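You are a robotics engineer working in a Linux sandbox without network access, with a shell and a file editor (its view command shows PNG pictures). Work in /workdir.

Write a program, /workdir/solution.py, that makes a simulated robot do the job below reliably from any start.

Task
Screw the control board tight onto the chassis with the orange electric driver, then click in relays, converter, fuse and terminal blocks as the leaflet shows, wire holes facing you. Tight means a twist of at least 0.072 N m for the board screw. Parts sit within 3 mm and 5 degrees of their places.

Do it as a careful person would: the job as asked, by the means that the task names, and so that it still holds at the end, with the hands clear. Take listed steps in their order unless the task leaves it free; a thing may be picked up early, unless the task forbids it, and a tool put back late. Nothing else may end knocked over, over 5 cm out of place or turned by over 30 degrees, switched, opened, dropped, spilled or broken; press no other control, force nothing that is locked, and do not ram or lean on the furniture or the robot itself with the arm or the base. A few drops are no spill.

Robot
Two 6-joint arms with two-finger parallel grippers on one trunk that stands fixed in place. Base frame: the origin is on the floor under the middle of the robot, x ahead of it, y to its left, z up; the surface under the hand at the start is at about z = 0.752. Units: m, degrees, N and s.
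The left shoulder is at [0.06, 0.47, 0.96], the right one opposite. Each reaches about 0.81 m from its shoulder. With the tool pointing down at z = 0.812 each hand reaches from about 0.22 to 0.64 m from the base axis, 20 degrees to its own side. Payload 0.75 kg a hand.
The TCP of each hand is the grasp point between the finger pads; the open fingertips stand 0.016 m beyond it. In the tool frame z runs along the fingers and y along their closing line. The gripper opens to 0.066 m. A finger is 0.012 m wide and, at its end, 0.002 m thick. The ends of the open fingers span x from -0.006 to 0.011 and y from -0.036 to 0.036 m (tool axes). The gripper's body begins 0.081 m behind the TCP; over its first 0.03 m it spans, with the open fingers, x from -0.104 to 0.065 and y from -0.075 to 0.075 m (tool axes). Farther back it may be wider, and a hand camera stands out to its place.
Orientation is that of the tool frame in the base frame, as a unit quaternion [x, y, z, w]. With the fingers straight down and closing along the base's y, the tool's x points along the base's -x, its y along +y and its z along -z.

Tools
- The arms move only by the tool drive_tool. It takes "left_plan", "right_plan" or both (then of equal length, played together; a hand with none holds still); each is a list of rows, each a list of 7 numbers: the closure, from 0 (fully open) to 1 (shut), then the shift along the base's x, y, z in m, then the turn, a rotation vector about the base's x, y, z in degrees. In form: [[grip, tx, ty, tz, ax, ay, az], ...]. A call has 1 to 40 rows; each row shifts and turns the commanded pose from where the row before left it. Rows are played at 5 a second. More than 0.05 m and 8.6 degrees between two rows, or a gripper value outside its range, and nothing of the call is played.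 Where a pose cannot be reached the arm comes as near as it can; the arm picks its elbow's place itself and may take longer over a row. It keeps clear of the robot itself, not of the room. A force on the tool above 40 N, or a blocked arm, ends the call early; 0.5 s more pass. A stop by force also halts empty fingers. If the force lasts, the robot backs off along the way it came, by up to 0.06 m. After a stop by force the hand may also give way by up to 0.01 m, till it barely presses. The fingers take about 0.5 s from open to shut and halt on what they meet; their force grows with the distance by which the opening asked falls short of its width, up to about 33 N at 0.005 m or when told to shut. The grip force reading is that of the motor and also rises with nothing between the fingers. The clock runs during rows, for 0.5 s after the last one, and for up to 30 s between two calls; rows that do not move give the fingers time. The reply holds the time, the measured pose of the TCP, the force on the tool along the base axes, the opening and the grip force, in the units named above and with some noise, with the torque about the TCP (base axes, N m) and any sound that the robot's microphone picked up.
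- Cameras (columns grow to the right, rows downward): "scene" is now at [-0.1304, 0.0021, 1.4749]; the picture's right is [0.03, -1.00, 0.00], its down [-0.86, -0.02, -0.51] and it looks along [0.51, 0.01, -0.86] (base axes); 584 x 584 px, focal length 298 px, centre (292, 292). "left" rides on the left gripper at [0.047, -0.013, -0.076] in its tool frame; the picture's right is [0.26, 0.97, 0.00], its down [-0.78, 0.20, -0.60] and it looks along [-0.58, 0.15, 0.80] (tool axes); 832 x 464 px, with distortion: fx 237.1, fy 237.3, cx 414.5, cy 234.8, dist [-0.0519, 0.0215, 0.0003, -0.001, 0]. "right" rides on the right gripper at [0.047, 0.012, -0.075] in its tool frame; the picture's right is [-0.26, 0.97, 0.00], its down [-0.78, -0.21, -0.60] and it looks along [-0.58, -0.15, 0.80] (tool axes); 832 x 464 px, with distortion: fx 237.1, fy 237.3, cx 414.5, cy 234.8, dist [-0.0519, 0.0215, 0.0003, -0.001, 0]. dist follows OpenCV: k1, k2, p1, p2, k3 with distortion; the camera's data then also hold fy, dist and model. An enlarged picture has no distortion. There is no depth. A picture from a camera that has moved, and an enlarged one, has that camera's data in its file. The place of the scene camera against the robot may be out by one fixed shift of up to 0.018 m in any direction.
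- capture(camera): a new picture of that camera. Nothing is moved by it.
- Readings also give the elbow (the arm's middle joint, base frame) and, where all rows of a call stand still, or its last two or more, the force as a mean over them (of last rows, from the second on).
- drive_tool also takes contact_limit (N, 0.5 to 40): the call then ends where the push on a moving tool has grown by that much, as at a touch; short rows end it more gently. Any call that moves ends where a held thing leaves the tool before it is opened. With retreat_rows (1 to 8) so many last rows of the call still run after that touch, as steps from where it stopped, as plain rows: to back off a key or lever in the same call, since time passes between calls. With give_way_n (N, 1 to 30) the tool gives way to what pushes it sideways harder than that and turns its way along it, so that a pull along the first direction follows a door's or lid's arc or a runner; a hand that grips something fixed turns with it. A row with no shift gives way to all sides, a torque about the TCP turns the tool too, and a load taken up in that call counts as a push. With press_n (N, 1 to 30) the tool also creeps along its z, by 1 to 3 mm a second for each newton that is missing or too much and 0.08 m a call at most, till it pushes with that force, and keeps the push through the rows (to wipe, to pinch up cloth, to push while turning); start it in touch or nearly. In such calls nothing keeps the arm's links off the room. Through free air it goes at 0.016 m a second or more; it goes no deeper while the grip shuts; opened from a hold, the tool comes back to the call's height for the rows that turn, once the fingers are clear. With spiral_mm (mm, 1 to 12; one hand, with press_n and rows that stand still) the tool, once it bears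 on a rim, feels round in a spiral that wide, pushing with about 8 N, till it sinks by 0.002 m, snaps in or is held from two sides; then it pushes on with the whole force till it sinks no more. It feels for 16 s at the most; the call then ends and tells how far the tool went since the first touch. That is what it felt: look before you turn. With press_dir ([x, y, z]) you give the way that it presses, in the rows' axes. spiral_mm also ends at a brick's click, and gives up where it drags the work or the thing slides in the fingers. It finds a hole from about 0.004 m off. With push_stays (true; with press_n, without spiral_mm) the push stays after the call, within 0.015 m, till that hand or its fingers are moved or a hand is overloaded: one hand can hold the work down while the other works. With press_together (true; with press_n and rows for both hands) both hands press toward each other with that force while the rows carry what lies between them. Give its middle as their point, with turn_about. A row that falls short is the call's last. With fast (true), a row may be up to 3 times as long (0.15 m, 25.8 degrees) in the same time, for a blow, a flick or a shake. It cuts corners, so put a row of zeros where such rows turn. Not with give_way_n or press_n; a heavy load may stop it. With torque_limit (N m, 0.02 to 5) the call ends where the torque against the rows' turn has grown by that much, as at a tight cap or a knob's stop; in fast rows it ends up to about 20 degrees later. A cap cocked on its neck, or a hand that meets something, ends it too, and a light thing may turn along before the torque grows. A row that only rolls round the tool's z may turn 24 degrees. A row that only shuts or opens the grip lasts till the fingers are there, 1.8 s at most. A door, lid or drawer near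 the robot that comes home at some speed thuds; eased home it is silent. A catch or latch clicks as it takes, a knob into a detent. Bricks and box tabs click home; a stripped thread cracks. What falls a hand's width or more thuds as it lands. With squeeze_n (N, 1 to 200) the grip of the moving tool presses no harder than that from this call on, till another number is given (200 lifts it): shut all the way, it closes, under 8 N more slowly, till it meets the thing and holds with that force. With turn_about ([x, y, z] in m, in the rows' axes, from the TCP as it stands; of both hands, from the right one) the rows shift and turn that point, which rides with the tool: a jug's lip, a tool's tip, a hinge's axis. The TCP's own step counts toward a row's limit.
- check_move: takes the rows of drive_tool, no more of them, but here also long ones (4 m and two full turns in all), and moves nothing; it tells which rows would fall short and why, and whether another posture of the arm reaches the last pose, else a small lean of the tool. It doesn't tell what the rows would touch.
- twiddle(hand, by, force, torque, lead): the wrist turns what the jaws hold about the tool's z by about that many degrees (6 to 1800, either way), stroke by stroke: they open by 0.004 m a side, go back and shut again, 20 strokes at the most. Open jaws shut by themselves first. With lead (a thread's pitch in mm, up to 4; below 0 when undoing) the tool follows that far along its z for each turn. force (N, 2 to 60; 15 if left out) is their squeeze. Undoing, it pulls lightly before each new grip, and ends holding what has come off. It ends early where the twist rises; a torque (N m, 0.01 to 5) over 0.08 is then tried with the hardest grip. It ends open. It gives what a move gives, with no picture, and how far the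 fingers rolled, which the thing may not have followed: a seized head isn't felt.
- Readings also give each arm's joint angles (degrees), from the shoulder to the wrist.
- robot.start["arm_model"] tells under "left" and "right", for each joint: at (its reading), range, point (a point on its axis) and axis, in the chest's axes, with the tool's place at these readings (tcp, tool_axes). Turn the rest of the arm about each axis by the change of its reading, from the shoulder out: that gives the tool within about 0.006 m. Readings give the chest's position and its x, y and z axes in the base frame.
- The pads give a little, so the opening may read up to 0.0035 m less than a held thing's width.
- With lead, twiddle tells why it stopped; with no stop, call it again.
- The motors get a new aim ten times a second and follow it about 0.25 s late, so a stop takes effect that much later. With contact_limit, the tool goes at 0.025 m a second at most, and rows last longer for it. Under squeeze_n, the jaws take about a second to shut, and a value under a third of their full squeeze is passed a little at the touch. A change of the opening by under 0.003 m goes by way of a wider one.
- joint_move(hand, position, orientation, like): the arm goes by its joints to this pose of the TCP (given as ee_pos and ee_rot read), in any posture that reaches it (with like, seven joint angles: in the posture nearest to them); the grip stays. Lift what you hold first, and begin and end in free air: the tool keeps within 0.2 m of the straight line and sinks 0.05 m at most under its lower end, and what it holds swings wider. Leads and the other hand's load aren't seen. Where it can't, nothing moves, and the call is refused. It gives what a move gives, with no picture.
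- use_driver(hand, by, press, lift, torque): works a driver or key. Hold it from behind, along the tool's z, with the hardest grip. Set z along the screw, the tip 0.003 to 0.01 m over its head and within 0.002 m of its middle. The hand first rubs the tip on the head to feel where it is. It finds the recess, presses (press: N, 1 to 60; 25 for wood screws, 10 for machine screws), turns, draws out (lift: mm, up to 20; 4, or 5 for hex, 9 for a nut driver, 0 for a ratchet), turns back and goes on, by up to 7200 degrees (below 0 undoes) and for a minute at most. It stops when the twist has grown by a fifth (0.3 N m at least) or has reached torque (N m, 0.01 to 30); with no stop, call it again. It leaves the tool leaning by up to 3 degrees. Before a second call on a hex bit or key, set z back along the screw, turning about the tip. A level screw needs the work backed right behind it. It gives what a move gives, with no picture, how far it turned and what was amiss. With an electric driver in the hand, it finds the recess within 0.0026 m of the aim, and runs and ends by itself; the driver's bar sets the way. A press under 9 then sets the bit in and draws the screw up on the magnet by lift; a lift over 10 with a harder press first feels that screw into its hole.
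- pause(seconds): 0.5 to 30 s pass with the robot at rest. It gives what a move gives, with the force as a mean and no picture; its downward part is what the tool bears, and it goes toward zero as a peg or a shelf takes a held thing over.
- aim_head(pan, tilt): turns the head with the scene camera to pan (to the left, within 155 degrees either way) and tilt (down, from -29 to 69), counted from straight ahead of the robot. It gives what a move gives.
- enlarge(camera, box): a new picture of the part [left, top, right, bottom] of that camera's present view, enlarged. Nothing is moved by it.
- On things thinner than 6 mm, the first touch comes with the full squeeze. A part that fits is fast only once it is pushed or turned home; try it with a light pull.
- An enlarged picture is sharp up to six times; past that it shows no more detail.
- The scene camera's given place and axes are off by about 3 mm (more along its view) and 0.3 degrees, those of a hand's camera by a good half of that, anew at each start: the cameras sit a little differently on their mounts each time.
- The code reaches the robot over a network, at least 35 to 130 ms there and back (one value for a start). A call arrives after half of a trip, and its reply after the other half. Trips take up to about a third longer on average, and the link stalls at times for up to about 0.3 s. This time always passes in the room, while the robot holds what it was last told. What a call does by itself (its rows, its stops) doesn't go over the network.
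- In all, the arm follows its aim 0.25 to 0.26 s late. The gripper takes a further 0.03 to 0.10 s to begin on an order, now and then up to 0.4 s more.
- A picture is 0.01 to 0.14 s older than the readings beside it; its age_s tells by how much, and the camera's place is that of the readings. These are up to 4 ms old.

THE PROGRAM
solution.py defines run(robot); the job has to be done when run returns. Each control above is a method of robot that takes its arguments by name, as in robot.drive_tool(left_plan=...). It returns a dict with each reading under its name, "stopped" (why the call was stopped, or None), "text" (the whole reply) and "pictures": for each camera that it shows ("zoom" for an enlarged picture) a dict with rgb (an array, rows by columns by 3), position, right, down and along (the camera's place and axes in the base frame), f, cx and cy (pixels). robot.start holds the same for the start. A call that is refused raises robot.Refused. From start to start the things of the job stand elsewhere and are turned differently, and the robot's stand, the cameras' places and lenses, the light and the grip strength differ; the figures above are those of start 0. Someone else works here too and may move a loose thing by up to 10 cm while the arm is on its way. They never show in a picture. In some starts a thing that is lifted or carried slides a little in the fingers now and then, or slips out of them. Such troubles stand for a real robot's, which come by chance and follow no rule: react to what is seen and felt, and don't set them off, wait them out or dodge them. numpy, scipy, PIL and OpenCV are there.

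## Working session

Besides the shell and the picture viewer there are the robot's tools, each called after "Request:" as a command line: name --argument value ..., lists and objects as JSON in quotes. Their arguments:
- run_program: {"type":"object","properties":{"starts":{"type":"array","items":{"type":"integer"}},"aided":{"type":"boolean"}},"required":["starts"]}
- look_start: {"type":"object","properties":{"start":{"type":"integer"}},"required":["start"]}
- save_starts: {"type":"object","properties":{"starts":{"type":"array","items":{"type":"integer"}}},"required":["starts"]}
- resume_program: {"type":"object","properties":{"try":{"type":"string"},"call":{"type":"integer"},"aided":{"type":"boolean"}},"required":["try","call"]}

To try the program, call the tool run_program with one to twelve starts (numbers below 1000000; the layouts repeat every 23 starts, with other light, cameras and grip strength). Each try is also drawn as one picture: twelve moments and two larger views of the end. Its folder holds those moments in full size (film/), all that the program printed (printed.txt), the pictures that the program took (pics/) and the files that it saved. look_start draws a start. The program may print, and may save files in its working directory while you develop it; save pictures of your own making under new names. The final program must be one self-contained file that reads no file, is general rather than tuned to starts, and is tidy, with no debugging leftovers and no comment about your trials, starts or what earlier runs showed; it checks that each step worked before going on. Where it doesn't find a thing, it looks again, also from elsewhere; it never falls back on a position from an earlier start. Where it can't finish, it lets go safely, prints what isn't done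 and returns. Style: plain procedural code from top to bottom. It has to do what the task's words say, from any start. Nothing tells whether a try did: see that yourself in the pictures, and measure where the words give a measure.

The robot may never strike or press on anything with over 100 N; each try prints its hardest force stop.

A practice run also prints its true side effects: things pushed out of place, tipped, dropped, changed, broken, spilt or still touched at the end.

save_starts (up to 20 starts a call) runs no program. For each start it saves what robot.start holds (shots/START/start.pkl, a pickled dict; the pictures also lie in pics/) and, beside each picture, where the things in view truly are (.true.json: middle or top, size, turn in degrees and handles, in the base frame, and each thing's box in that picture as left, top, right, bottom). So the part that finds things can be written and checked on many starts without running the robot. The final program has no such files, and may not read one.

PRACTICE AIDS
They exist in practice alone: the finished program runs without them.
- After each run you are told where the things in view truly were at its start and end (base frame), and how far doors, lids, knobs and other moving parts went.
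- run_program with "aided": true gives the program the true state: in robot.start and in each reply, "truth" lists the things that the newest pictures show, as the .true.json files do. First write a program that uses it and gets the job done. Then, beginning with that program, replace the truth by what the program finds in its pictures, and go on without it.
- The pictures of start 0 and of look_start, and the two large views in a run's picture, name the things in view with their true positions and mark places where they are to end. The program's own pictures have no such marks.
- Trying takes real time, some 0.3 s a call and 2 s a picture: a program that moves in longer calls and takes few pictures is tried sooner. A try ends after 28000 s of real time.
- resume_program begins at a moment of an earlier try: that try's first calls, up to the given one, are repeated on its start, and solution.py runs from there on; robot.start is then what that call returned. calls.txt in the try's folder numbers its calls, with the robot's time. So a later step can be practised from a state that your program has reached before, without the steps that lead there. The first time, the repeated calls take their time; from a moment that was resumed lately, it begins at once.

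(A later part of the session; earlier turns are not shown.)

View /workdir/view/a.jpg

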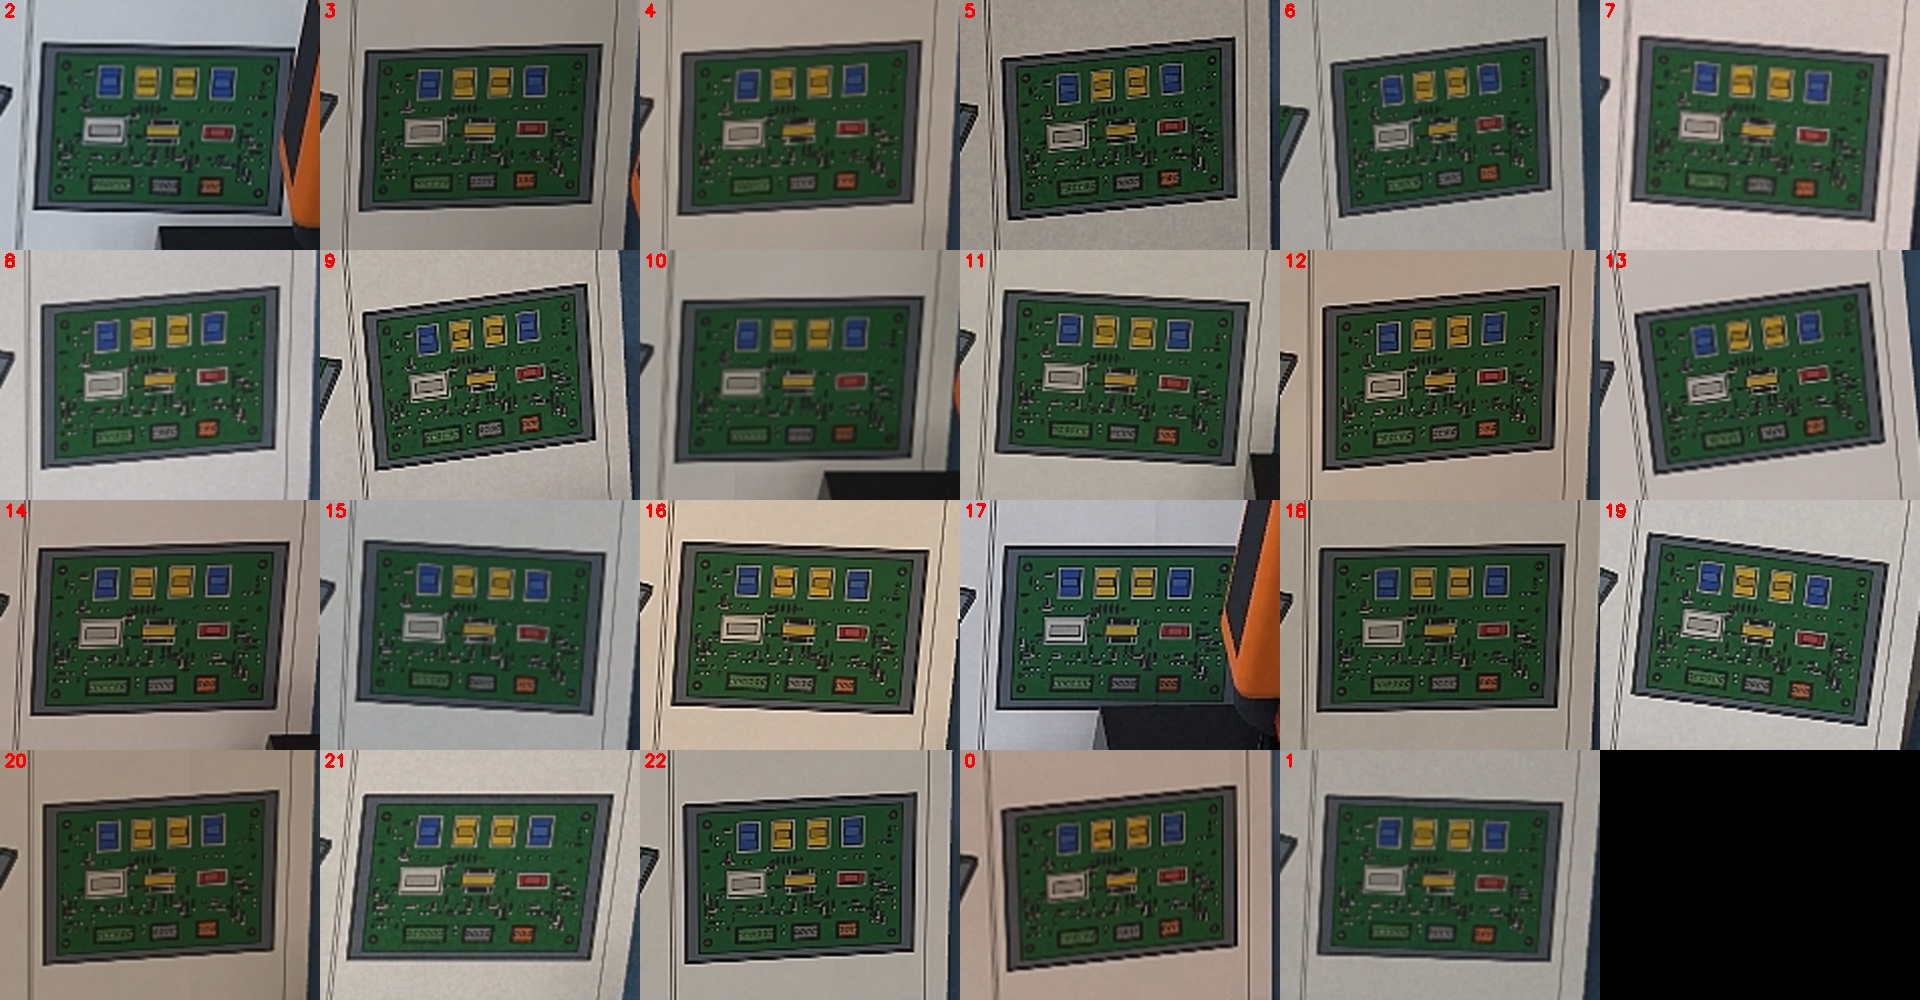

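```bash
cd /workdir && cat dev/full.py dev/hooks.py; grep -n "terminal" src/*.py | grep -v d_models
```

```text
import traceback, json
def run(robot):
    real = sys.stdout
    robot = begin(robot)
    cfg = json.load(open('/workdir/dev/cfg.json'))
    if robot.start['t'] > 0: job = load(robot, cfg['resume'])
    else: job = new_job(robot); job['at'] = 0
    steps = steps_of(job)[:cfg.get('upto', 99)]
    try:
        if robot.start['t'] > 0 and cfg.get('tidy'): tidy_up(job)
        while job['at'] < len(steps):
            note('STEP', job['at'], steps[job['at']][0])
            if not attempt(job, *steps[job['at']]): break
            job['at'] += 1; save(job, 'step%02d' % job['at'])
        stand_down(job)
    except Exception:
        traceback.print_exc(file=sys.stdout); save(job, 'crash')
    save(job, 'end')
    sys.stdout = real
    print('done', job['at'], 'of', len(steps))
    print(''.join([l for l in open('out.txt') if l.startswith(('While', 'Traceback'))][:8]))

import pickle, time, sys, os, glob
np.set_printoptions(precision=2, suppress=True, linewidth=220)
DEV = {'n': 0, 'k': 0, 'sk': True}
def note(*a):
    print('[%d]' % DEV['n'], *['%.3g' % x if isinstance(x, (float, np.floating)) else x for x in a])
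def draw(pic, model, frame, im=None, sc=1, blockers=()):
    if im is None: im = cv2.resize(np.clip(pic['rgb'][:, :, ::-1], 0, 255).astype(np.uint8), None, fx=sc, fy=sc, interpolation=cv2.INTER_CUBIC)
    keep, found, n, w = match_edges(pic, model, frame, 3, blockers)
    uv = project(pic, carry(frame, model['edges'][keep, AT]))
    for a, b, c in zip(uv, found, w):
        ok = c > 0.3 and norm(a - b) < 1.3
        cv2.circle(im, tuple((((a + .5) * sc - .5) * 8).round().astype(int).tolist()), 7, (255, 0, 255) if ok else (0, 0, 255), -1, cv2.LINE_AA, 3)
    return im
def sketch(job, pic, model, frame, blockers=()):
    if isinstance(DEV['sk'], list): DEV['sk'].append(draw(pic, model, frame, blockers=blockers))
    elif DEV['sk']:
        DEV['k'] += 1
        cv2.imwrite('sk_%04d_%03d.jpg' % (DEV['n'], DEV['k']), draw(pic, model, frame, blockers=blockers), [cv2.IMWRITE_JPEG_QUALITY, 85])
class Rec:
    def __init__(s, robot):
        s.robot = robot; s.start = robot.start; s.Refused = robot.Refused; s.r = robot.start; s.f = open('log2.pkl', 'wb'); s.truth = list(robot.start.get('truth', []))
    def __getattr__(s, name):
        def call(**k):
            t = time.time(); r = getattr(s.robot, name)(**k); DEV['n'] += 1
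            if 'left_ee_pos' in r: s.r = r
            if r.get('truth'): s.truth = r['truth']
            pickle.dump((DEV['n'], name, k, {a: b for a, b in r.items() if a != 'pictures'}, time.time() - t), s.f); s.f.flush()
            extra = {a: b for a, b in r.items() if not a.startswith(('left', 'right', 'chest', 'head')) and 'times;' not in a and a not in ('t', 'text', 'pictures', 'truth', 'taken', 'stops so far') and b is not None}
            if 'out of reach' in r.get('text', ''): extra['oor'] = [l for l in r['text'].split('\n') if 'out of reach' in l]
            if extra: print('   #', DEV['n'], name, extra)
            return r
        return call
class Slim(pickle.Pickler):
    def persistent_id(s, o):
        if isinstance(o, dict):
            for k, m in MODELS.items():
                if o is m: return ('m', k)
        if isinstance(o, Rec): return ('r', 0)
        if isinstance(o, np.ndarray) and o.size > 200000: return ('a', o.shape)
class Fat(pickle.Unpickler):
    def persistent_load(s, p): return MODELS[p[1]] if p[0] == 'm' else None if p[0] == 'r' else np.full(p[1], 255, np.uint8)
def save(job, tag):
    Slim(open('job_%04d_%s.pkl' % (DEV['n'], tag.replace(' ', '_')), 'wb')).dump((job, DEV['n']))
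    note('saved', tag, 't=%.0f' % job['robot'].r['t'], 'cpu=%.0f' % time.process_time())
def snapped(f):
    def g(job, *a, **k):
        if isinstance(job['robot'], Rec): Slim(open('fn_%04d_%s.pkl' % (DEV['n'], f.__name__), 'wb')).dump((job, a, k))
        return f(job, *a, **k)
    return g
for _n in ('look_closely', 'measure_load', 'see_seated', 'sight', 'survey', 'take'): globals()[_n] = snapped(globals()[_n])
def load(robot, pattern):
    job, DEV['n'] = Fat(open(sorted(glob.glob('/workdir/runs/' + pattern))[-1], 'rb')).load()
    job['robot'] = robot; job.setdefault('lost at', {})
    for a in job['arms']: a.setdefault('first hold', a['hold'])
    for a in job['arms']: a['rest'][:3, :3] = Rotation.from_matrix(a['rest'][:3, :3]).as_matrix()
    for t in job['things']:
        t.setdefault('shaken', t['kind'] in job['lost at']); t.setdefault('faint', False)
        if t['kind'] in MODELS: t['model'] = MODELS[t['kind']]
    return job
def begin(robot):
    sys.stdout = open('out.txt', 'w', buffering=1)
    return Rec(robot)
def sketch_all(job, p):
    if DEV['sk'] is False: return
    im = None
    for t in standing(job)[1:]: im = draw(p, t['model'], t['frame'], im, 1, blockers_for(job, [t]))
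    if isinstance(DEV['sk'], list): return DEV['sk'].append(im)
    cv2.imwrite('survey_%04d.jpg' % DEV['n'], im)
src/g_find.py:216:    """Tell a part's top by its print or screws, and a terminal block's front by its wire holes; turn its frame to
src/i_hand.py:44:    """Look at a terminal block's long sides till it is clear which one has the wire holes."""
src/i_hand.py:322:        if "terminal" in kind and things[0]["marks"][0] < 0.6:
src/j_steps.py:58:    return all_round(on_board(job, *place, SOCKET_FLOOR), 360 if "terminal" in kind else 180)
```

```bash
cd /workdir && cat src/g_find.py
```

```text
# ------------------------------------------------------------------ finding things

def new_thing(kind, frame=None, model=None):
    return {"kind": kind, "frame": frame, "model": model or MODELS[kind], "seat": None, "home": None, "tight": False,
            "marks": np.zeros(2), "tried": [], "shaken": False, "faint": False}


def things_of(job, kind):
    return [thing for thing in job["things"] if thing["kind"] == kind]


def middle_of(thing):
    return carry(thing["frame"], thing["model"]["middle"])


def lose(job, thing, point):
    """Note that a thing has gone astray near this point."""
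    thing.update(frame=None, seat=None, shaken=True)
    job["lost at"][thing["kind"]] = point


def forget(job, thing):
    """Give up a thing's place; one that has been given up twice is passed over in later pictures."""
    job["misses"].append((thing["kind"], middle_of(thing)))
    thing["frame"] = None


def bench_tiles(view):
    """Rows of boxes that cover the bench in the scene camera's view."""
    whole = len(view["free"])
    pixels = np.clip(project(view, [[0.2, 0.72, MAT], [0.2, -0.72, MAT], [0.95, 0, MAT + 0.28]]), 0, whole)
    side = round(whole * view["f"] / 1400)
    counts = np.minimum(np.ceil(np.ptp(pixels, axis=0) / side), whole // side).astype(int)
    left, top = np.clip((pixels.min(0) + pixels.max(0) - counts * side) // 2, 0, whole - counts * side).astype(int)
    return [[[x, y, x + side, y + side] for x in range(left, left + counts[0] * side, side)]
            for y in range(top, top + counts[1] * side, side)]


def bench_picture(job):
    """The whole bench, put together from enlarged pictures that are evened out by a wide one."""
    wide = job["robot"].capture(camera="scene")["pictures"]["scene"]["rgb"]
    shots = [[job["robot"].enlarge(camera="scene", box=box)["pictures"]["zoom"] for box in row] for row in job["tiles"]]
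    rgb = np.vstack([np.hstack([shot["rgb"] * np.float32(wide[y0:y1, x0:x1].mean((0, 1)) / shot["rgb"].mean((0, 1)))
                                for shot, (x0, y0, x1, y1) in zip(*row)]) for row in zip(shots, job["tiles"])])
    if job["gains"] is None:
        job["gains"] = mat_gains(rgb)
    return as_picture(dict(shots[0][0], rgb=rgb), job["scene"]["frame"], job["gains"])


def cut_out(picture, points, most):
    """The part of a picture round the points, reduced to so many pixels a side at most."""
    whole = np.array(picture["free"].shape[::-1])
    pixels = project(picture, points)
    low = np.clip(pixels.min(0) - 16, 0, whole - 32).astype(int)
    high = np.clip(pixels.max(0) + 16, low + 32, whole).astype(int)
    step = int((high - low).max() // most) + 1
    size = np.maximum((high - low) // step, 1)
    part = slice(low[1], low[1] + size[1] * step), slice(low[0], low[0] + size[0] * step)
    return {"frame": picture["frame"], "f": picture["f"] / step, "centre": (picture["centre"] + 0.5 - low) / step - 0.5,
            **{key: cv2.resize(picture[key][part], size, interpolation=cv2.INTER_AREA) for key in ("rgb", "free")}}


def looks(tones, colour):
    """Where no other colour fits much better than this one."""
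    best = np.min([colour_distance(tones, other) for other in COLOURS if other != "metal"], 0)
    return colour_distance(tones, colour) < np.minimum(1.3 * best + 0.05, 0.6)


def bench_grid(step, height):
    x, y = np.meshgrid(np.arange(0.2, 1.0, step), np.arange(-0.74, 0.74, step), indexing="ij")
    return np.stack([x, y, np.full_like(x, height)], -1)


def on_map(cells, points):
    """What a map of the bench, in cells of 4 mm, holds at these points."""
    return sample(cells, (np.asarray(points)[..., 1::-1] - [-0.74, 0.2]) / (4 * MM))


def unexplained(job, picture, but, on_work):
    """Where the picture shows none of the known things but trays; or, with on_work, where it shows their plates."""
    taken, work = np.zeros((2, *picture["free"].shape), np.uint8)
    for thing in standing(job, but):
        boxes = solids_of([thing])
        if thing["kind"] in ("chassis", "board", "board rest", "screw plate"):
            paint(work, picture, np.vstack([corners(box) for box in boxes]), 1)
            boxes = boxes[1:]
        for box in [] if thing["kind"] == "bench" or "tray" in thing["kind"] else boxes:
            paint(taken, picture, around(corners(box), 2.5 * MM), 1)
    return picture["free"] * ((work == on_work) & (taken == 0))


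def patches(rgb, colour, size):
    """Where a picture has this colour. Bare metal of this size (pixels) is told by being brighter than what is round
    it or, seen from close by, paler."""
    if colour != "metal":
        return looks(tone(rgb), colour)
    backdrop = cv2.medianBlur(np.clip(rgb, 0, 255).astype(np.uint8), min(int(size * 0.7), 60) * 2 + 3)
    tint, tint_round = (norm(tone(each)[..., 1:]) for each in (rgb, backdrop))
    paler = (tint < 0.7 * tint_round - 0.04) & (size > 36)
    return ((rgb[..., 0] > 1.15 * backdrop[..., 0] + 9) | paler) & (tint < 0.28)


def glitter(picture, size):
    """Where the picture is mottled, as on the thread and the facets of a screw of this size (pixels)."""
    shades = cv2.GaussianBlur(tone(picture["rgb"])[..., 0], (0, 0), 0.6)
    return cv2.cornerMinEigenVal(shades, int(np.clip(size / 6, 4, 14))) > 0.0025


def likely_spots(job, picture, model, but=(), on_work=False):
    """Places on the bench where the picture has a patch of the model's colour and size, the clearest first."""
    cells = 12
    grid = bench_grid(model["size"] / cells, MAT + model["rests"][0][1] * MM)
    pixels = project(picture, grid)
    patch = np.float32(patches(sample(picture["rgb"], pixels), model["colour"], cells))
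    if model["colour"] == "metal":
        size = 0.8 * model["size"] * picture["f"] / (picture["frame"][2, 3] - MAT)
        patch = (patch if on_work else 0.6 * patch + 0.4) * sample(np.float32(glitter(picture, size)), pixels)
    patch *= sample(unexplained(job, picture, but, on_work), pixels) > 250
    patch *= on_map(job["bench"], on_level(picture, pixels, MAT))
    near, far = (cv2.GaussianBlur(patch, (0, 0), cells * k, borderType=cv2.BORDER_CONSTANT) for k in (0.36, 1))
    response = near - far * model["small"]
    peaks = (response == cv2.dilate(response, np.ones((7, 7)))) & (response > 0.025)
    peaks &= grid[..., 0] < (0.85 if model["small"] else 1)
    return grid[peaks][np.argsort(-response[peaks])]


def resting_place(job, picture, spot, height):
    """Where the ray to the spot first comes to this height over the mat or something flat on it."""
    pixel, best = project(picture, spot), None
    for centre, half in solids_of(standing(job)):
        point = on_level(picture, pixel, centre[2, 3] + half[2] + height)
        flat = centre[2, 2] > 0.99 and half[:2].min() > 0.019
        if flat and np.all(np.abs(carry(inverse(centre), point))[:2] < half[:2] - 5 * MM):
            best = point if best is None or point[2] > best[2] else best
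    return spot if best is None else best


def filling(picture, model, frame, blockers):
    """How much more of a small thing's outline is filled with its colour, or glitters, than of a band round it."""
    size = model["size"] * picture["f"] / carry(inverse(picture["frame"]), frame[:3, 3])[2]
    if "signs" not in picture:
        coloured = patches(picture["rgb"], model["colour"], size)
        mottled = glitter(picture, size) if model["colour"] == "metal" else coloured
        picture["signs"] = np.dstack([mottled * (0.5 + 0.5 * coloured), mottled & coloured])
    inside, band = np.zeros((2, *picture["free"].shape), np.uint8)
    for box in placed(model["solids"], frame):
        paint(inside, picture, corners(box), 1)
        paint(band, picture, corners((box[0], box[1] + 5 * MM)), 1)
    for box in placed(model["solids"], frame):
        paint(band, picture, corners((box[0], box[1] + 1.5 * MM)), 0)
    shares = []
    for mask in (inside, band):
        rows, columns = np.nonzero(mask & picture["free"])
        some = np.c_[columns, rows][::len(rows) // 300 + 1]
        eye = picture["frame"][:3, 3]
        some = some[~hidden(eye, eye + rays(picture, some) * (norm(frame[:3, 3] - eye) - model["size"]), blockers)]
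        shares.append(picture["signs"][some[:, 1], some[:, 0]].sum(0) / max(len(some), 1))
    return np.max(shares[0] - 2 * shares[1])


def rough_frames(job, picture, model, spot, blockers):
    """The few ways of lying near the spot that suit the picture best."""
    size = model["size"]
    blur = max(1.2, round(size / 14 * picture["f"] / carry(inverse(picture["frame"]), spot)[2], 1))
    steps = sorted(range(-6, 7), key=abs)
    offsets = np.array([pose((x * size / 14, y * size / 14, 0)) for x in steps for y in steps])
    starts = []
    for rotation, height, period in model["rests"]:
        level = on_level(picture, project(picture, spot), MAT + height * MM)
        middle = resting_place(job, picture, spot, height * MM) if model["small"] else level
        ranked = []
        for yaw in range(0, period, 12):
            frames = offsets @ upright(middle, wrap(yaw, period)) @ pose(rotation=rotation) @ pose(-model["middle"])
            scores = rank_frames(picture, model, frames, blur, blockers)
            ranked.append((scores.max(), frames[scores.argmax()]))
        starts += sorted(ranked, key=lambda entry: -entry[0])[:period // 90 + 2]
    least = max(0.1, 0.6 * max(score for score, _ in starts))
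    return [fit([picture], model, frame, spread((size * 100, size * 100, 0.05), (0.3, 0.3, 10)),
                (round(2 * blur) + 1, 4, 3), blockers, carry(frame, model["middle"]))["frame"]
            for score, frame in starts if score > least]


def close_views(pictures, model, spot):
    return [cut_out(picture, around(spot, model["radius"] + model["size"] / 2), 260 if model["small"] else 900)
            for picture in pictures]


def judge(views, model, frame, blockers):
    """Fit the model to the first view. Its merit tells how well all the views bear it out: about 1 or more if the
    thing is there."""
    small, raised_up = model["small"], model["colour"] in ("steel", "board", "orange") and not model["small"]
    sigma = spread(5, (1.5, 1.5, 8)) if raised_up else spread((2, 2, 0.05), (0.2, 0.2, 8))
    fits = []
    for view in views:
        start = fits[0]["frame"] if fits else frame
        found = fit([view], model, start, sigma, (6, 4, 3) if small and not fits else (10, 7, 5, 4, 3), blockers,
                    carry(start, model["middle"]))
        extra = filling(view, model, found["frame"], blockers) if small else 0.35
        extra += 0.1 * (model["colour"] == "metal") + 0.12 * (small and lean_of(start) < 45)
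        fits.append(dict(found, merit=found["hits"] / (found["shown"] + 6) + extra))
    weights = [min(each["shown"], 20) + 1 for each in fits]
    return dict(fits[0], merit=np.average([each["merit"] for each in fits], weights=weights))


def match_near(job, pictures, model, spot, blockers):
    """The best fit of the model near the spot in the first picture, however it lies; the others are witnesses."""
    rough = cut_out(pictures[0], around(spot, model["radius"] + model["size"] / 2), 110 if model["small"] else 260)
    views = close_views(pictures, model, spot)
    fits = [judge(views, model, frame, blockers) for frame in rough_frames(job, rough, model, spot, blockers)]
    return max(fits, key=lambda found: found["merit"], default={"merit": 0})


def read_marks(job, picture, thing):
    """Tell a part's top by its print or screws, and a terminal block's front by its wire holes; turn its frame to
    suit. thing["marks"] sums up how clearly the front and the top have been seen."""
    (centre, half), = solids_of([thing])
    eye, blockers = picture["frame"][:3, 3], blockers_for(job, [thing])
    grid = np.stack(np.meshgrid(*[np.linspace(-0.7, 0.7, 15)] * 2), -1).reshape(-1, 2)
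    for i, (axis, marked) in enumerate(((0, -1), (2, 1))):
        side = np.sign((eye - centre[:3, 3]) @ centre[:3, axis])
        points = carry(centre, np.insert(grid, axis, side, 1) * half)
        facing = unit(eye - points.mean(0)) @ centre[:3, axis] * side
        pixels = project(picture, points)
        shown = (sample(picture["free"], pixels) > 250) & ~hidden(eye, points, blockers)
        if facing > 0.25 and shown.mean() > 0.7:
            shades = tone(sample(picture["rgb"], pixels[shown]))[:, 0]
            plane = np.c_[grid[shown], np.ones(shown.sum())]
            busy = np.ptp(np.percentile(shades - plane @ np.linalg.lstsq(plane, shades, rcond=None)[0], [4, 96]))
            note("marks", thing["kind"], axis, side, facing, busy)  # DEV
            thing["marks"][i] += side * marked * np.clip((busy - 0.3) / 0.15, -1, 1) * min(2 * facing, 1)
    for mark, axis in zip(thing["marks"], (Z, X)):
        if mark < 0:
            thing["frame"] = nudged(thing["frame"], np.r_[0 * Z, thing["frame"][:3, :3] @ axis * np.pi], centre[:3, 3])
    thing["marks"] = np.abs(thing["marks"])


def find_kind(job, picture, kind, most, near=None):
    """Fits of up to so many things of this kind that the picture shows and that aren't known yet: on the mat and the
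    trays or, near a given point, on the work itself."""
    model, blockers, fits, chosen = MODELS[kind], blockers_for(job), [], []
    misses = [point for other, point in job["misses"] if other == kind]
    known = [point for point in misses if (norm(misses - point) < 0.012).sum() > 1]
    known += [middle_of(thing) for thing in standing(job) if thing["model"].get("colour") == model["colour"]]
    spots = likely_spots(job, picture, model, on_work=near is not None)
    if kind == "screw plate":
        spots = [spot for spot in spots if gap(spot[None], obstacles_for(job, but=things_of(job, "bench"))) > 0.008]
    for spot in [spot for spot in spots if near is None or norm((spot - near)[:2]) < 0.16][:5 + 13 * model["small"]]:
        found = match_near(job, [picture], model, spot, blockers)
        note("  try", kind, spot, found.get("hits"), found.get("share"), found["merit"])  # DEV
        if found["merit"] > (0.85 if near is None else 1.05) and found["hits"] > (7 if near is None else 11):
            fits.append(found)
        chosen, taken = [], list(known)
        for found in sorted(fits, key=lambda each: -each["merit"]):
            middle = carry(found["frame"], model["middle"])
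            alone = all(norm(middle - point) > 0.55 * model["size"] for point in taken)
            if len(chosen) < most and alone and on_map(job["bench"], middle):
                chosen.append(found)
                taken.append(middle)
        if len(chosen) == most and chosen[-1]["merit"] > 1.2 and near is None:
            break
    for found in chosen:  # DEV
        note("found", kind, carry(found["frame"], model["middle"]) * 1000, yaw_of(found["frame"]), lean_of(found["frame"]), found["hits"], found["share"], found["merit"])  # DEV
    return chosen


def find_missing(job, picture, kinds=MODELS):
    """Look in the picture for each thing whose place isn't known."""
    for kind in kinds:
        missing = [thing for thing in things_of(job, kind) if thing["frame"] is None]
        fits = find_kind(job, picture, kind, len(missing)) if missing else []
        if len(fits) < len(missing) and kind in job["lost at"]:
            fits += find_kind(job, picture, kind, 1, job["lost at"][kind])
        for thing, found in zip(missing, fits):
            frame = found["frame"]
            faint = thing["model"]["small"] and (found["merit"] < 1.1 or lean_of(frame) > 45)
            thing.update(frame=frame, marks=np.zeros(2), faint=faint)
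            holder, rest = things_of(job, "holder")[0], things_of(job, "board rest")[0]
            if kind in PARTS:
                read_marks(job, picture, thing)
            elif kind == "chassis":
                level_scene(job, picture, thing)
            elif kind == "board" and thing["home"] is None and rest["frame"] is None:
                rest["frame"] = upright([*frame[:2, 3], MAT], yaw_of(frame))
            elif kind == "driver" and holder["frame"] is not None and (inverse(holder["frame"]) @ frame)[1, 3] < 0:
                holder["frame"] = holder["frame"] @ upright(0 * Z, 180 * (thing["home"] is None))


def level_scene(job, picture, chassis):
    """The chassis lies level on the mat: that tells how the scene camera truly sits."""
    level = upright([*chassis["frame"][:2, 3], MAT + 12 * MM], wrap(yaw_of(chassis["frame"]), 180))
    seen = chassis["frame"] @ upright(0 * Z, 180 * round((yaw_of(level) - yaw_of(chassis["frame"])) / 180))
    picture["frame"] = job["scene"]["frame"] = level @ inverse(seen) @ picture["frame"]
    chassis["frame"] = level


def map_mat(job, picture):
    """Note where the mat is bare and how far it reaches, in cells of 4 mm."""
    tones = tone(sample(picture["rgb"], project(picture, bench_grid(4 * MM, MAT))))
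    job["bare"] = np.uint8(colour_distance(tones, "mat") < 0.17)
    labels = cv2.connectedComponents(cv2.morphologyEx(job["bare"], cv2.MORPH_OPEN, np.ones((11, 11))))[1]
    areas = np.bincount(labels[labels > 0], minlength=1)
    mat = np.uint8(areas[labels] >= 0.15 * areas.max())
    job["bench"] = cv2.fillConvexPoly(np.zeros_like(mat), cv2.convexHull(cv2.findNonZero(mat)), 1)


def take_stock(job, picture):
    """Check in a picture of the whole bench that the loose things are still in their places, and find the rest."""
    map_mat(job, picture)
    doubtful = []
    for thing in standing(job):
        if thing["kind"] not in ("bench", "chassis") and not thing["seat"]:
            model, blockers = thing["model"], blockers_for(job, [thing])
            found = judge(close_views([picture], model, middle_of(thing)), model, thing["frame"], blockers)
            note("stock", thing["kind"], found["hits"], found["shown"], found["merit"])  # DEV
            if found["merit"] < 0.85 and found["shown"] > (12 if model["small"] else 60):
                doubtful.append((thing, thing["frame"]))
    for thing, _ in doubtful:
        thing["frame"] = None
    find_missing(job, picture)
    for thing, frame in doubtful:
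        if thing["frame"] is None and thing["kind"] not in HANDLED:
            thing["frame"] = frame


def survey(job):
    for arm in job["arms"]:
        if not arm["load"]:
            park(job, arm)
    picture = bench_picture(job)
    for arm in job["arms"]:
        mask_arm(picture, arm)
    take_stock(job, picture)
    sketch_all(job, picture)  # DEV


def loose_things(job, kind):
    return [thing for thing in standing(job) if thing["kind"] == kind and not thing["seat"]]


def sure_things(job, kind):
    """The loose things of this kind, after a close look at those that were made out only faintly."""
    for thing in loose_things(job, kind):
        try:
            if thing["faint"]:
                thing["faint"] = False
                inspect(job, thing)
        except Trouble:
            if thing["frame"] is not None:
                raise
    return loose_things(job, kind)


def look_about(job, kind, count):
    """Look with the hands' cameras till so many loose things of this kind are known: where one was lost or else behind
    the chassis, then all over the bench."""
    first = job["lost at"].get(kind, middle_of(things_of(job, "chassis")[0]) + X * 0.13) * [1, 1, 0] + Z * MAT
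    points = [np.array([x, y * side, MAT]) for side in (-1, 1) for x, y in (
        (0.4, 0.08), (0.58, 0.08), (0.76, 0.1), (0.76, 0.35), (0.55, 0.33), (0.34, 0.3), (0.38, 0.56), (0.65, 0.58))]
    for point in [first] + sorted(points, key=lambda point: norm(point - first)):
        arm = job["arms"][int(point[1] < 0)]
        q = viewpoint(job, arm, point, 0.25, (75, 62, 50, 40)) if len(sure_things(job, kind)) < count else None
        if q is not None:
            travel(job, arm, q)
            sight(job, arm)
            find_missing(job, hand_picture(job, arm, around(point, 0.15)), [kind])


def hunt(job, kind):
    """Find a loose thing of this kind."""
    survey(job)
    look_about(job, kind, 1)
    if not sure_things(job, kind):
        job["misses"] = []
        raise Trouble("no " + kind + " is to be seen")
```

```bash
cd /workdir && cat src/i_hand.py
```

```text
# ------------------------------------------------------------------ taking and putting

def look_closely(job, arm, thing):
    """Find a thing anew from the hand's camera; returns the picture."""
    model, spot, blockers = thing["model"], middle_of(thing), blockers_for(job, [thing])
    room = around(spot, model["radius"] + 0.015)
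    pictures = [hand_picture(job, arm, room), scene_picture(job, room)]
    start = search(pictures[:1], model, thing["frame"], spread((3, 3, 1), (0.5, 0.5, 3)), blockers, spot)
    best = judge(close_views(pictures, model, spot), model, start["frame"], blockers)
    note("close", thing["kind"], best["hits"], best["shown"], best["merit"], twist_between(thing["frame"], best["frame"], spot) / spread(1, 1))  # DEV
    if model["small"] and best["merit"] < 1.3:
        spots = [other for other in likely_spots(job, pictures[0], model, [thing]) if norm(other - spot) < 0.035]
        for other in [spot] + spots[:2]:
            found = match_near(job, pictures, model, other, blockers)
            note("  other", found["merit"], found["merit"] and twist_between(thing["frame"], found["frame"], spot) / spread(1, 1))  # DEV
            if found["merit"] > best["merit"] + 0.12:
                best, thing["marks"] = found, np.zeros(2)
    for picture in pictures: sketch(job, picture, model, best["frame"], blockers)  # DEV
    if best["merit"] < 0.8:
        forget(job, thing)
        raise Trouble("the " + thing["kind"] + " isn't where it was seen")
    thing["frame"] = best["frame"]
    for picture in pictures if thing["kind"] in PARTS else ():
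        read_marks(job, picture, thing)
    return pictures[0]


def inspect(job, thing):
    """Go and look at a thing from close by."""
    middle, blockers = middle_of(thing), blockers_for(job, [thing])
    for arm in sorted(job["arms"], key=lambda arm: norm(arm["shoulder"] - middle)):
        q = viewpoint(job, arm, middle, 0.18, (62, 75, 50, 40),
                      suits=lambda q: sees(arm, q, around(middle + Z * 0.008, 0.002), blockers))
        if q is not None:
            travel(job, arm, q)
            sight(job, arm)
            look_closely(job, arm, thing)
            return


def find_front(job, thing):
    """Look at a terminal block's long sides till it is clear which one has the wire holes."""
    middle, blockers = middle_of(thing), blockers_for(job, [thing])
    for arm in sorted(job["arms"], key=lambda arm: norm(arm["shoulder"] - middle)):
        for front in (thing["frame"][:3, 0], -thing["frame"][:3, 0]):
            def suits(q):
                eye = (hand_frame(arm, q) @ arm["mount"])[:3, 3]
                face = around(middle + front * 0.007, 0.006)
                return unit(eye - middle) @ front > 0.45 and sees(arm, q, face, blockers)

            q = viewpoint(job, arm, middle, 0.18, (40, 52, 30), sorted(range(-135, 136, 15), key=abs), suits)
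            if q is not None and thing["marks"][0] < 0.6:
                travel(job, arm, q)
                look_closely(job, arm, thing)
    if thing["marks"][0] < 0.3:
        raise Trouble("the wire holes of the " + thing["kind"] + " aren't to be seen")


def close_on(job, arm, thing, grip, width):
    """Shut the fingers on the thing and check that they hold it."""
    set_opening(job, arm, 0)
    hold = inverse(hand_frame(arm)) @ thing["frame"]
    note("opening", arm["opening"] * 1000, width * 1000, twist_between(inverse(grip), hold, PAD) / spread(1, 1))  # DEV
    least = 0.008 if skew_of(thing["kind"], grip) > 6 else width - 0.006
    if not least < arm["opening"] < width + 0.002:
        set_opening(job, arm, opening_for(max(width, arm["opening"])))
        glide(job, arm, backed_off(thing["kind"], hand_frame(arm)), learn=False)
        raise Trouble("the fingers didn't close on the " + thing["kind"] + " as they should")
    arm["hold"] = nudged(inverse(grip), twist_between(inverse(grip), hold, PAD) * [1, 0, 1, 0, 1, 0], PAD)
    arm["load"], arm["width"], arm["first hold"] = thing, min(width, arm["opening"] + 0.002), arm["hold"]


def take(job, plan):
    """Go to the thing, look at it, grip and lift it. Returns False, with an empty hand, if it lies otherwise than
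    the plan has it."""
    thing, arm, grip, kind = plan["thing"], plan["arm"], plan["grip"], plan["thing"]["kind"]
    planned = thing["frame"] @ grip
    near = joints_for(arm, planned)
    travel(job, arm, joints_for(arm, backed_off(kind, planned), near), opening_for(plan["width"], plan["wide"]))
    make_room(job, arm, near)
    sight(job, arm)
    picture = look_closely(job, arm, thing)
    change = twist_between(planned, thing["frame"] @ grip)
    if norm(change[:3]) > 0.012 or norm(change[3:]) > np.radians(12):
        return False
    thing["tried"].append(planned)
    glide(job, arm, backed_off(kind, thing["frame"] @ grip, 0.4))
    model, point, blockers = thing["model"], carry(thing["frame"] @ grip, PAD), blockers_for(job, [thing])
    pictures = [picture, hand_picture(job, arm, around(middle_of(thing), model["radius"] + 0.005))]
    found = fit(pictures, model, thing["frame"], spread(2, (1, 1, 2)), (10, 7, 5, 3), blockers, point)
    last = fit(pictures[1:], model, found["frame"], spread(0.3, 0.3), (4, 3), blockers, point)
    note("near", found["hits"], found["share"], last["share"], twist_between(thing["frame"], found["frame"], point) / spread(1, 1))  # DEV
    sketch(job, pictures[1], model, last["frame"], blockers)  # DEV
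    if last["share"] < 0.2 and last["shown"] > 15:
        return False
    thing["frame"] = last["frame"]
    if thing["home"] is None:
        thing["home"] = thing["frame"]
    if point[2] - lowest_point(model, thing["frame"]) < 0.009:
        settle(job, arm, shifted(thing["frame"] @ grip, Z * 0.004), 1.3 * MM)
        push(job, arm, thing["frame"] @ grip, 0.3)
    else:
        settle(job, arm, thing["frame"] @ grip, 1.3 * MM)
    close_on(job, arm, thing, grip, plan["width"])
    glide(job, arm, shifted(thing["frame"] @ grip, Z * (0.08 if kind == "driver" else 0.035)), learn=False)
    if skew_of(kind, grip) >= 6:
        measure_load(job, arm)
    return True


def make_room(job, arm, q):
    """Send the other arm away if it is close to this posture."""
    other = other_arm(job, arm)
    if not other["load"] and clearance(arm, q, present_shape(arm), packed(arm_solids(other))) < 0.02:
        park(job, other)


def load_frame(arm):
    return hand_frame(arm) @ arm["hold"]


def hand_for(arm, frame, above=0.0):
    """The hand's frame that has its load at this frame, or so much above it."""
    return shifted(frame, Z * above) @ inverse(arm["hold"])


def load_views(job, arm, cameras, point, reach):
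    """Pictures of this part of the load from the head and from these arms' cameras, all in the hand's frame."""
    point = carry(load_frame(arm), point)
    room = around(point, reach)
    pictures = [scene_picture(job, room)]
    pictures += [hand_picture(job, each, room, 700 if each is arm else 1100) for each in cameras if each]
    to_hand = inverse(hand_frame(arm))
    views = [dict(picture, frame=to_hand @ picture["frame"]) for picture in pinned(job, pictures, point)]
    return views, placed(blockers_for(job, [arm["load"]]), to_hand)


def measure_load(job, arm, watcher=None):
    """See how the load truly sits in the hand; returns its frame."""
    thing, model, hold = arm["load"], arm["load"]["model"], arm["hold"]
    views, blockers = load_views(job, arm, (watcher, arm), model["middle"], model["radius"] + 0.008)
    if thing["kind"] in PARTS:
        views = close_views(views, model, carry(hold, model["middle"]))
    swing = min(0.02 / model["radius"], 1) ** 0.5
    usual = spread((1.2, 0.8, 1.2), np.array([2, 3, 2]) * swing)
    found = search(views, model, hold, usual, blockers, PAD, 5 if thing["kind"] == "screw" else 2)
    if found["share"] < 0.7:
        guesses = [(hold, spread((4, 0.8, 4), (1, 14 * swing, 1)))]
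        guesses += [(arm["first hold"], usual)] if thing["kind"] == "screw" else []
        guesses += [(hold @ upright(0 * Z, yaw), spread(2, 4))
                    for yaw in (-50, -32, -15, 15, 32, 50) if thing["kind"] in PARTS]
        least = 1.35 * found["score"] + 3
        for start, sigma in guesses:
            other = search(views, model, start, sigma, blockers, PAD, 2 if len(guesses) > 2 else 6)
            if other["score"] > least and gap(PAD[None], packed(placed(model["solids"], other["frame"]))) < 5 * MM:
                found, least = other, other["score"]
    note("load", found["hits"], found["share"], twist_between(arm["hold"], found["frame"], PAD) / spread(1, 1), "tip", (found["frame"] - arm["hold"])[:3, 3] * 1000)  # DEV
    for view in views: sketch(job, view, model, found["frame"], blockers)  # DEV
    if found["hits"] > 10 and found["share"] > 0.38:
        arm["hold"] = found["frame"]
    return load_frame(arm)


def measure_tip(job, arm, watcher):
    """Make sure of where the driver's tip is, from close by."""
    model, hold = arm["load"]["model"], arm["hold"]
    views, blockers = load_views(job, arm, [watcher], Z * 0.015, 0.03)
    found = fit(views, model, hold, spread(1, 0.2), (12, 8, 6, 4, 3), blockers)
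    note("tip", found["hits"], found["share"], (found["frame"] - arm["hold"])[:3, 3] * 1000)  # DEV
    for view in views: sketch(job, view, model, found["frame"], blockers)  # DEV
    if found["share"] > 0.5:
        arm["hold"] = found["frame"]


def watch(job, arm, hand, point):
    """Bring the other hand's camera to bear on the point at which this one will work; returns that arm or None."""
    other, kind = other_arm(job, arm), arm["load"]["kind"]
    postures = [joints_for(arm, frame, arm["q"]) for frame in (hand, backed_off(kind, hand))]
    busy = [box for q in postures if q is not None for box in arm_solids(arm, q)]
    blockers = blockers_for(job, [arm["load"]]) + placed(gripper_solids(arm), hand)
    shape, points = hand_shape(other, 0.066), around(point + Z * 0.008, 0.006)

    def suits(q):
        return clearance(other, q, shape, packed(busy)) > 0.025 and sees(other, q, points, blockers)

    eye = (hand_frame(other) @ other["mount"])[:3, 3]
    if norm(eye - point) > 0.27 or unit(eye - point)[2] > 0.7 or other["opening"] < 0.06 or not suits(other["q"]):
        q = viewpoint(job, other, point, 0.2, (30, 40, 22, 52), suits=suits)
        if q is None:
            park(job, other)
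            return None
        travel(job, other, q)
        sight(job, other)
    return other


def seat_for_load(room, arm, seats):
    """The effort of the easiest of these frames for the load as it sits in the hand, and that frame."""
    for spare in mm(4, 9):
        cost, seat = best_seat(room, arm, inverse(arm["hold"]), arm["width"], [shifted(s, Z * spare) for s in seats])
        if cost < OUT_OF_REACH:
            break
    return cost, shifted(seat, -Z * spare)


def choose_seat(job, arm, seats):
    """The easiest of the seats for the load as it sits in the hand, or else one that it only just gets to."""
    room, grip = room_for(job, arm["load"]), inverse(arm["hold"])
    cost, seat = seat_for_load(room, arm, seats)
    if cost < OUT_OF_REACH:
        return seat
    postures = [(joints_for(arm, seat @ grip), seat) for seat in seats]
    postures = [(q, seat) for q, seat in postures if q is not None
                and clearance(arm, q, hand_shape(arm, arm["opening"]), room["obstacles"]) > -3 * MM]
    if not postures:
        raise Trouble("the " + arm["load"]["kind"] + " doesn't sit well in the hand")
    return min(postures, key=lambda entry: strain(entry[0]))[1]


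def bring_over(job, arm, seats, depth=0.0, watched=True):
    """Carry the load to just over the easiest of the seats, which lie so deep under their mouth, and measure it there;
    anew if it has moved in the hand. Returns that seat and the arm that looks on."""
    thing = arm["load"]
    for _ in range(3):
        seat = choose_seat(job, arm, seats)
        q = joints_for(arm, hand_for(arm, seat, depth + 0.022), joints_for(arm, hand_for(arm, seat)))
        if q is None:
            raise Trouble("the " + arm["name"] + " hand doesn't reach")
        travel(job, arm, q)
        watcher = watch(job, arm, hand_for(arm, seat), seat[:3, 3] + Z * depth) if watched else None
        if not thing["model"]["small"]:
            sight(job, arm)
            measure_load(job, arm, watcher)
        glide(job, arm, hand_for(arm, seat, depth + (0.019 if thing["kind"] == "screw" else 0.008)))
        sight(job, arm)
        before = load_frame(arm)
        if norm(twist_between(before, measure_load(job, arm, watcher)) / spread(3, 5)) < 1:
            break
    return seat, watcher


def feel_in(job, arm, watcher, mouth, slack):
    """Dab the load at a hole, each time where that most likely is, till it sinks in."""
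    steps = np.arange(-3, 3.01, 0.2) * MM
    offsets = np.array([(x, y, 0) for x in steps for y in steps])
    apart = norm(offsets[:, None] - offsets)
    chance, drift = (1 + (norm(offsets) / MM) ** 2) ** -2.0, np.zeros(3)
    for dab in range(18):
        offset = offsets[(np.exp(-apart ** 2 / (slack ** 2 + 0.5 * MM ** 2)) @ chance).argmax()]
        target = shifted(mouth, offset - drift)
        if dab % 3 == 2:
            glide(job, arm, hand_for(arm, target, 0.019 - 0.004 * (dab % 2)))
            measure_load(job, arm, watcher)
        settle(job, arm, hand_for(arm, target, 0.003), 1.5 * MM)
        push(job, arm, hand_for(arm, target, -1.5 * MM), 1.2)
        tip = (load_frame(arm) - mouth)[:3, 3]
        note("dab", dab, (target - mouth)[:2, 3] * 1000, tip * 1000)  # DEV
        if tip[2] < -1.0 * MM:
            push(job, arm, hand_for(arm, shifted(mouth, tip * [0.5, 0.5, 0]), -4 * MM), 1.5)
            note("deeper", (load_frame(arm) - mouth)[:3, 3] * 1000)  # DEV
            if (load_frame(arm) - mouth)[2, 3] < -2.3 * MM:
                return
        chance *= 1 - 0.8 * np.exp(-(norm((offsets - tip)[:, :2]) / slack) ** 2)
        drift = np.clip(drift + (tip - offset) * [0.45, 0.45, 0], -2 * MM, 2 * MM)
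    raise Trouble("the " + arm["load"]["kind"] + " doesn't go in")


def stir_in(job, arm, watcher, mouth):
    """Bear down on a socket with the part and stir, till it sinks in."""
    for x, y in ((0, 0), (0, 0), (1.5, 0), (-1.5, 0), (0, 1.5), (0, -1.5)):
        target = shifted(mouth, mm(x, y, 0))
        settle(job, arm, hand_for(arm, target, 0.004), 1.5 * MM)
        push(job, arm, hand_for(arm, target, -2.5 * MM), 6, 2, 3.5 * MM)
        note("stir", x, y, (load_frame(arm) - mouth)[:3, 3] * 1000)  # DEV
        if (load_frame(arm) - mouth)[2, 3] < -1.8 * MM or has_clicked(job):
            return
        glide(job, arm, hand_for(arm, mouth, 0.008), learn=False)
        measure_load(job, arm, watcher)
    raise Trouble("the " + arm["load"]["kind"] + " doesn't go in")


def has_clicked(job):
    """Whether a part has been heard to snap in, and not to pop out again."""
    return job["heard"].rfind("snap") > job["heard"].rfind("pop")


def let_go(job, arm, wide=True):
    """Open the fingers and draw the hand back; returns what it held."""
    thing, hand = arm["load"], hand_frame(arm)
    thing["frame"], arm["load"] = load_frame(arm), None
    set_opening(job, arm, opening_for(arm["width"], wide))
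    ways_out = [backed_off(thing["kind"], hand), shifted(hand, -0.05 * hand[:3, 2]),
                backed_off(thing["kind"], hand, 0.5)]
    reachable = [frame for frame in ways_out if line_joints(arm, arm["q"], frame)]
    glide(job, arm, (reachable + ways_out)[0], 0.07, learn=False)
    return thing


def put_down(job, arm, frames):
    seat, _ = bring_over(job, arm, frames, watched=False)
    make_room(job, arm, arm["q"])
    push(job, arm, hand_for(arm, seat, -MM), 0.8, 2)
    if (load_frame(arm) - seat)[2, 3] > 6 * MM:
        job["bare"][norm(bench_grid(4 * MM, seat[2, 3]) - seat[:3, 3]) < 0.03] = 0
        raise Trouble("the " + arm["load"]["kind"] + " doesn't come down to the bench there")
    let_go(job, arm)["tried"] = []


def way_in_hand(arm):
    return {"cost": 0, "thing": arm["load"], "arm": arm, "grip": inverse(arm["hold"]), "width": arm["width"],
            "stop": None}


def fetch(job, kind, seats):
    """Get a loose thing of this kind into a hand that can bring it to one of the seats; returns that arm."""
    for tries in range(7):
        if not sure_things(job, kind):
            hunt(job, kind)
        things = loose_things(job, kind)
        if "terminal" in kind and things[0]["marks"][0] < 0.6:
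            find_front(job, things[0])
        plan = plan_fetch(job, [ways_to_take(job, thing) for thing in things], seats)
        if plan is None and not tries:
            inspect(job, things[0])
        elif plan is None:
            neighbours = in_the_way(job, things[0])
            if not neighbours:
                for thing in things:
                    forget(job, thing)
                raise Trouble("no hand can get at the " + kind)
            put_aside(job, neighbours[0])
        elif take(job, plan):
            if skew_of(kind, plan["grip"]) >= 6:
                plan = plan_fetch(job, [[way_in_hand(plan["arm"])]], seats)
            if plan is None:
                break
            if plan["stop"] is None:
                return plan["arm"]
            put_down(job, plan["arm"], [plan["stop"]])
    raise Trouble("the " + kind + " doesn't come into a hand the right way")
```

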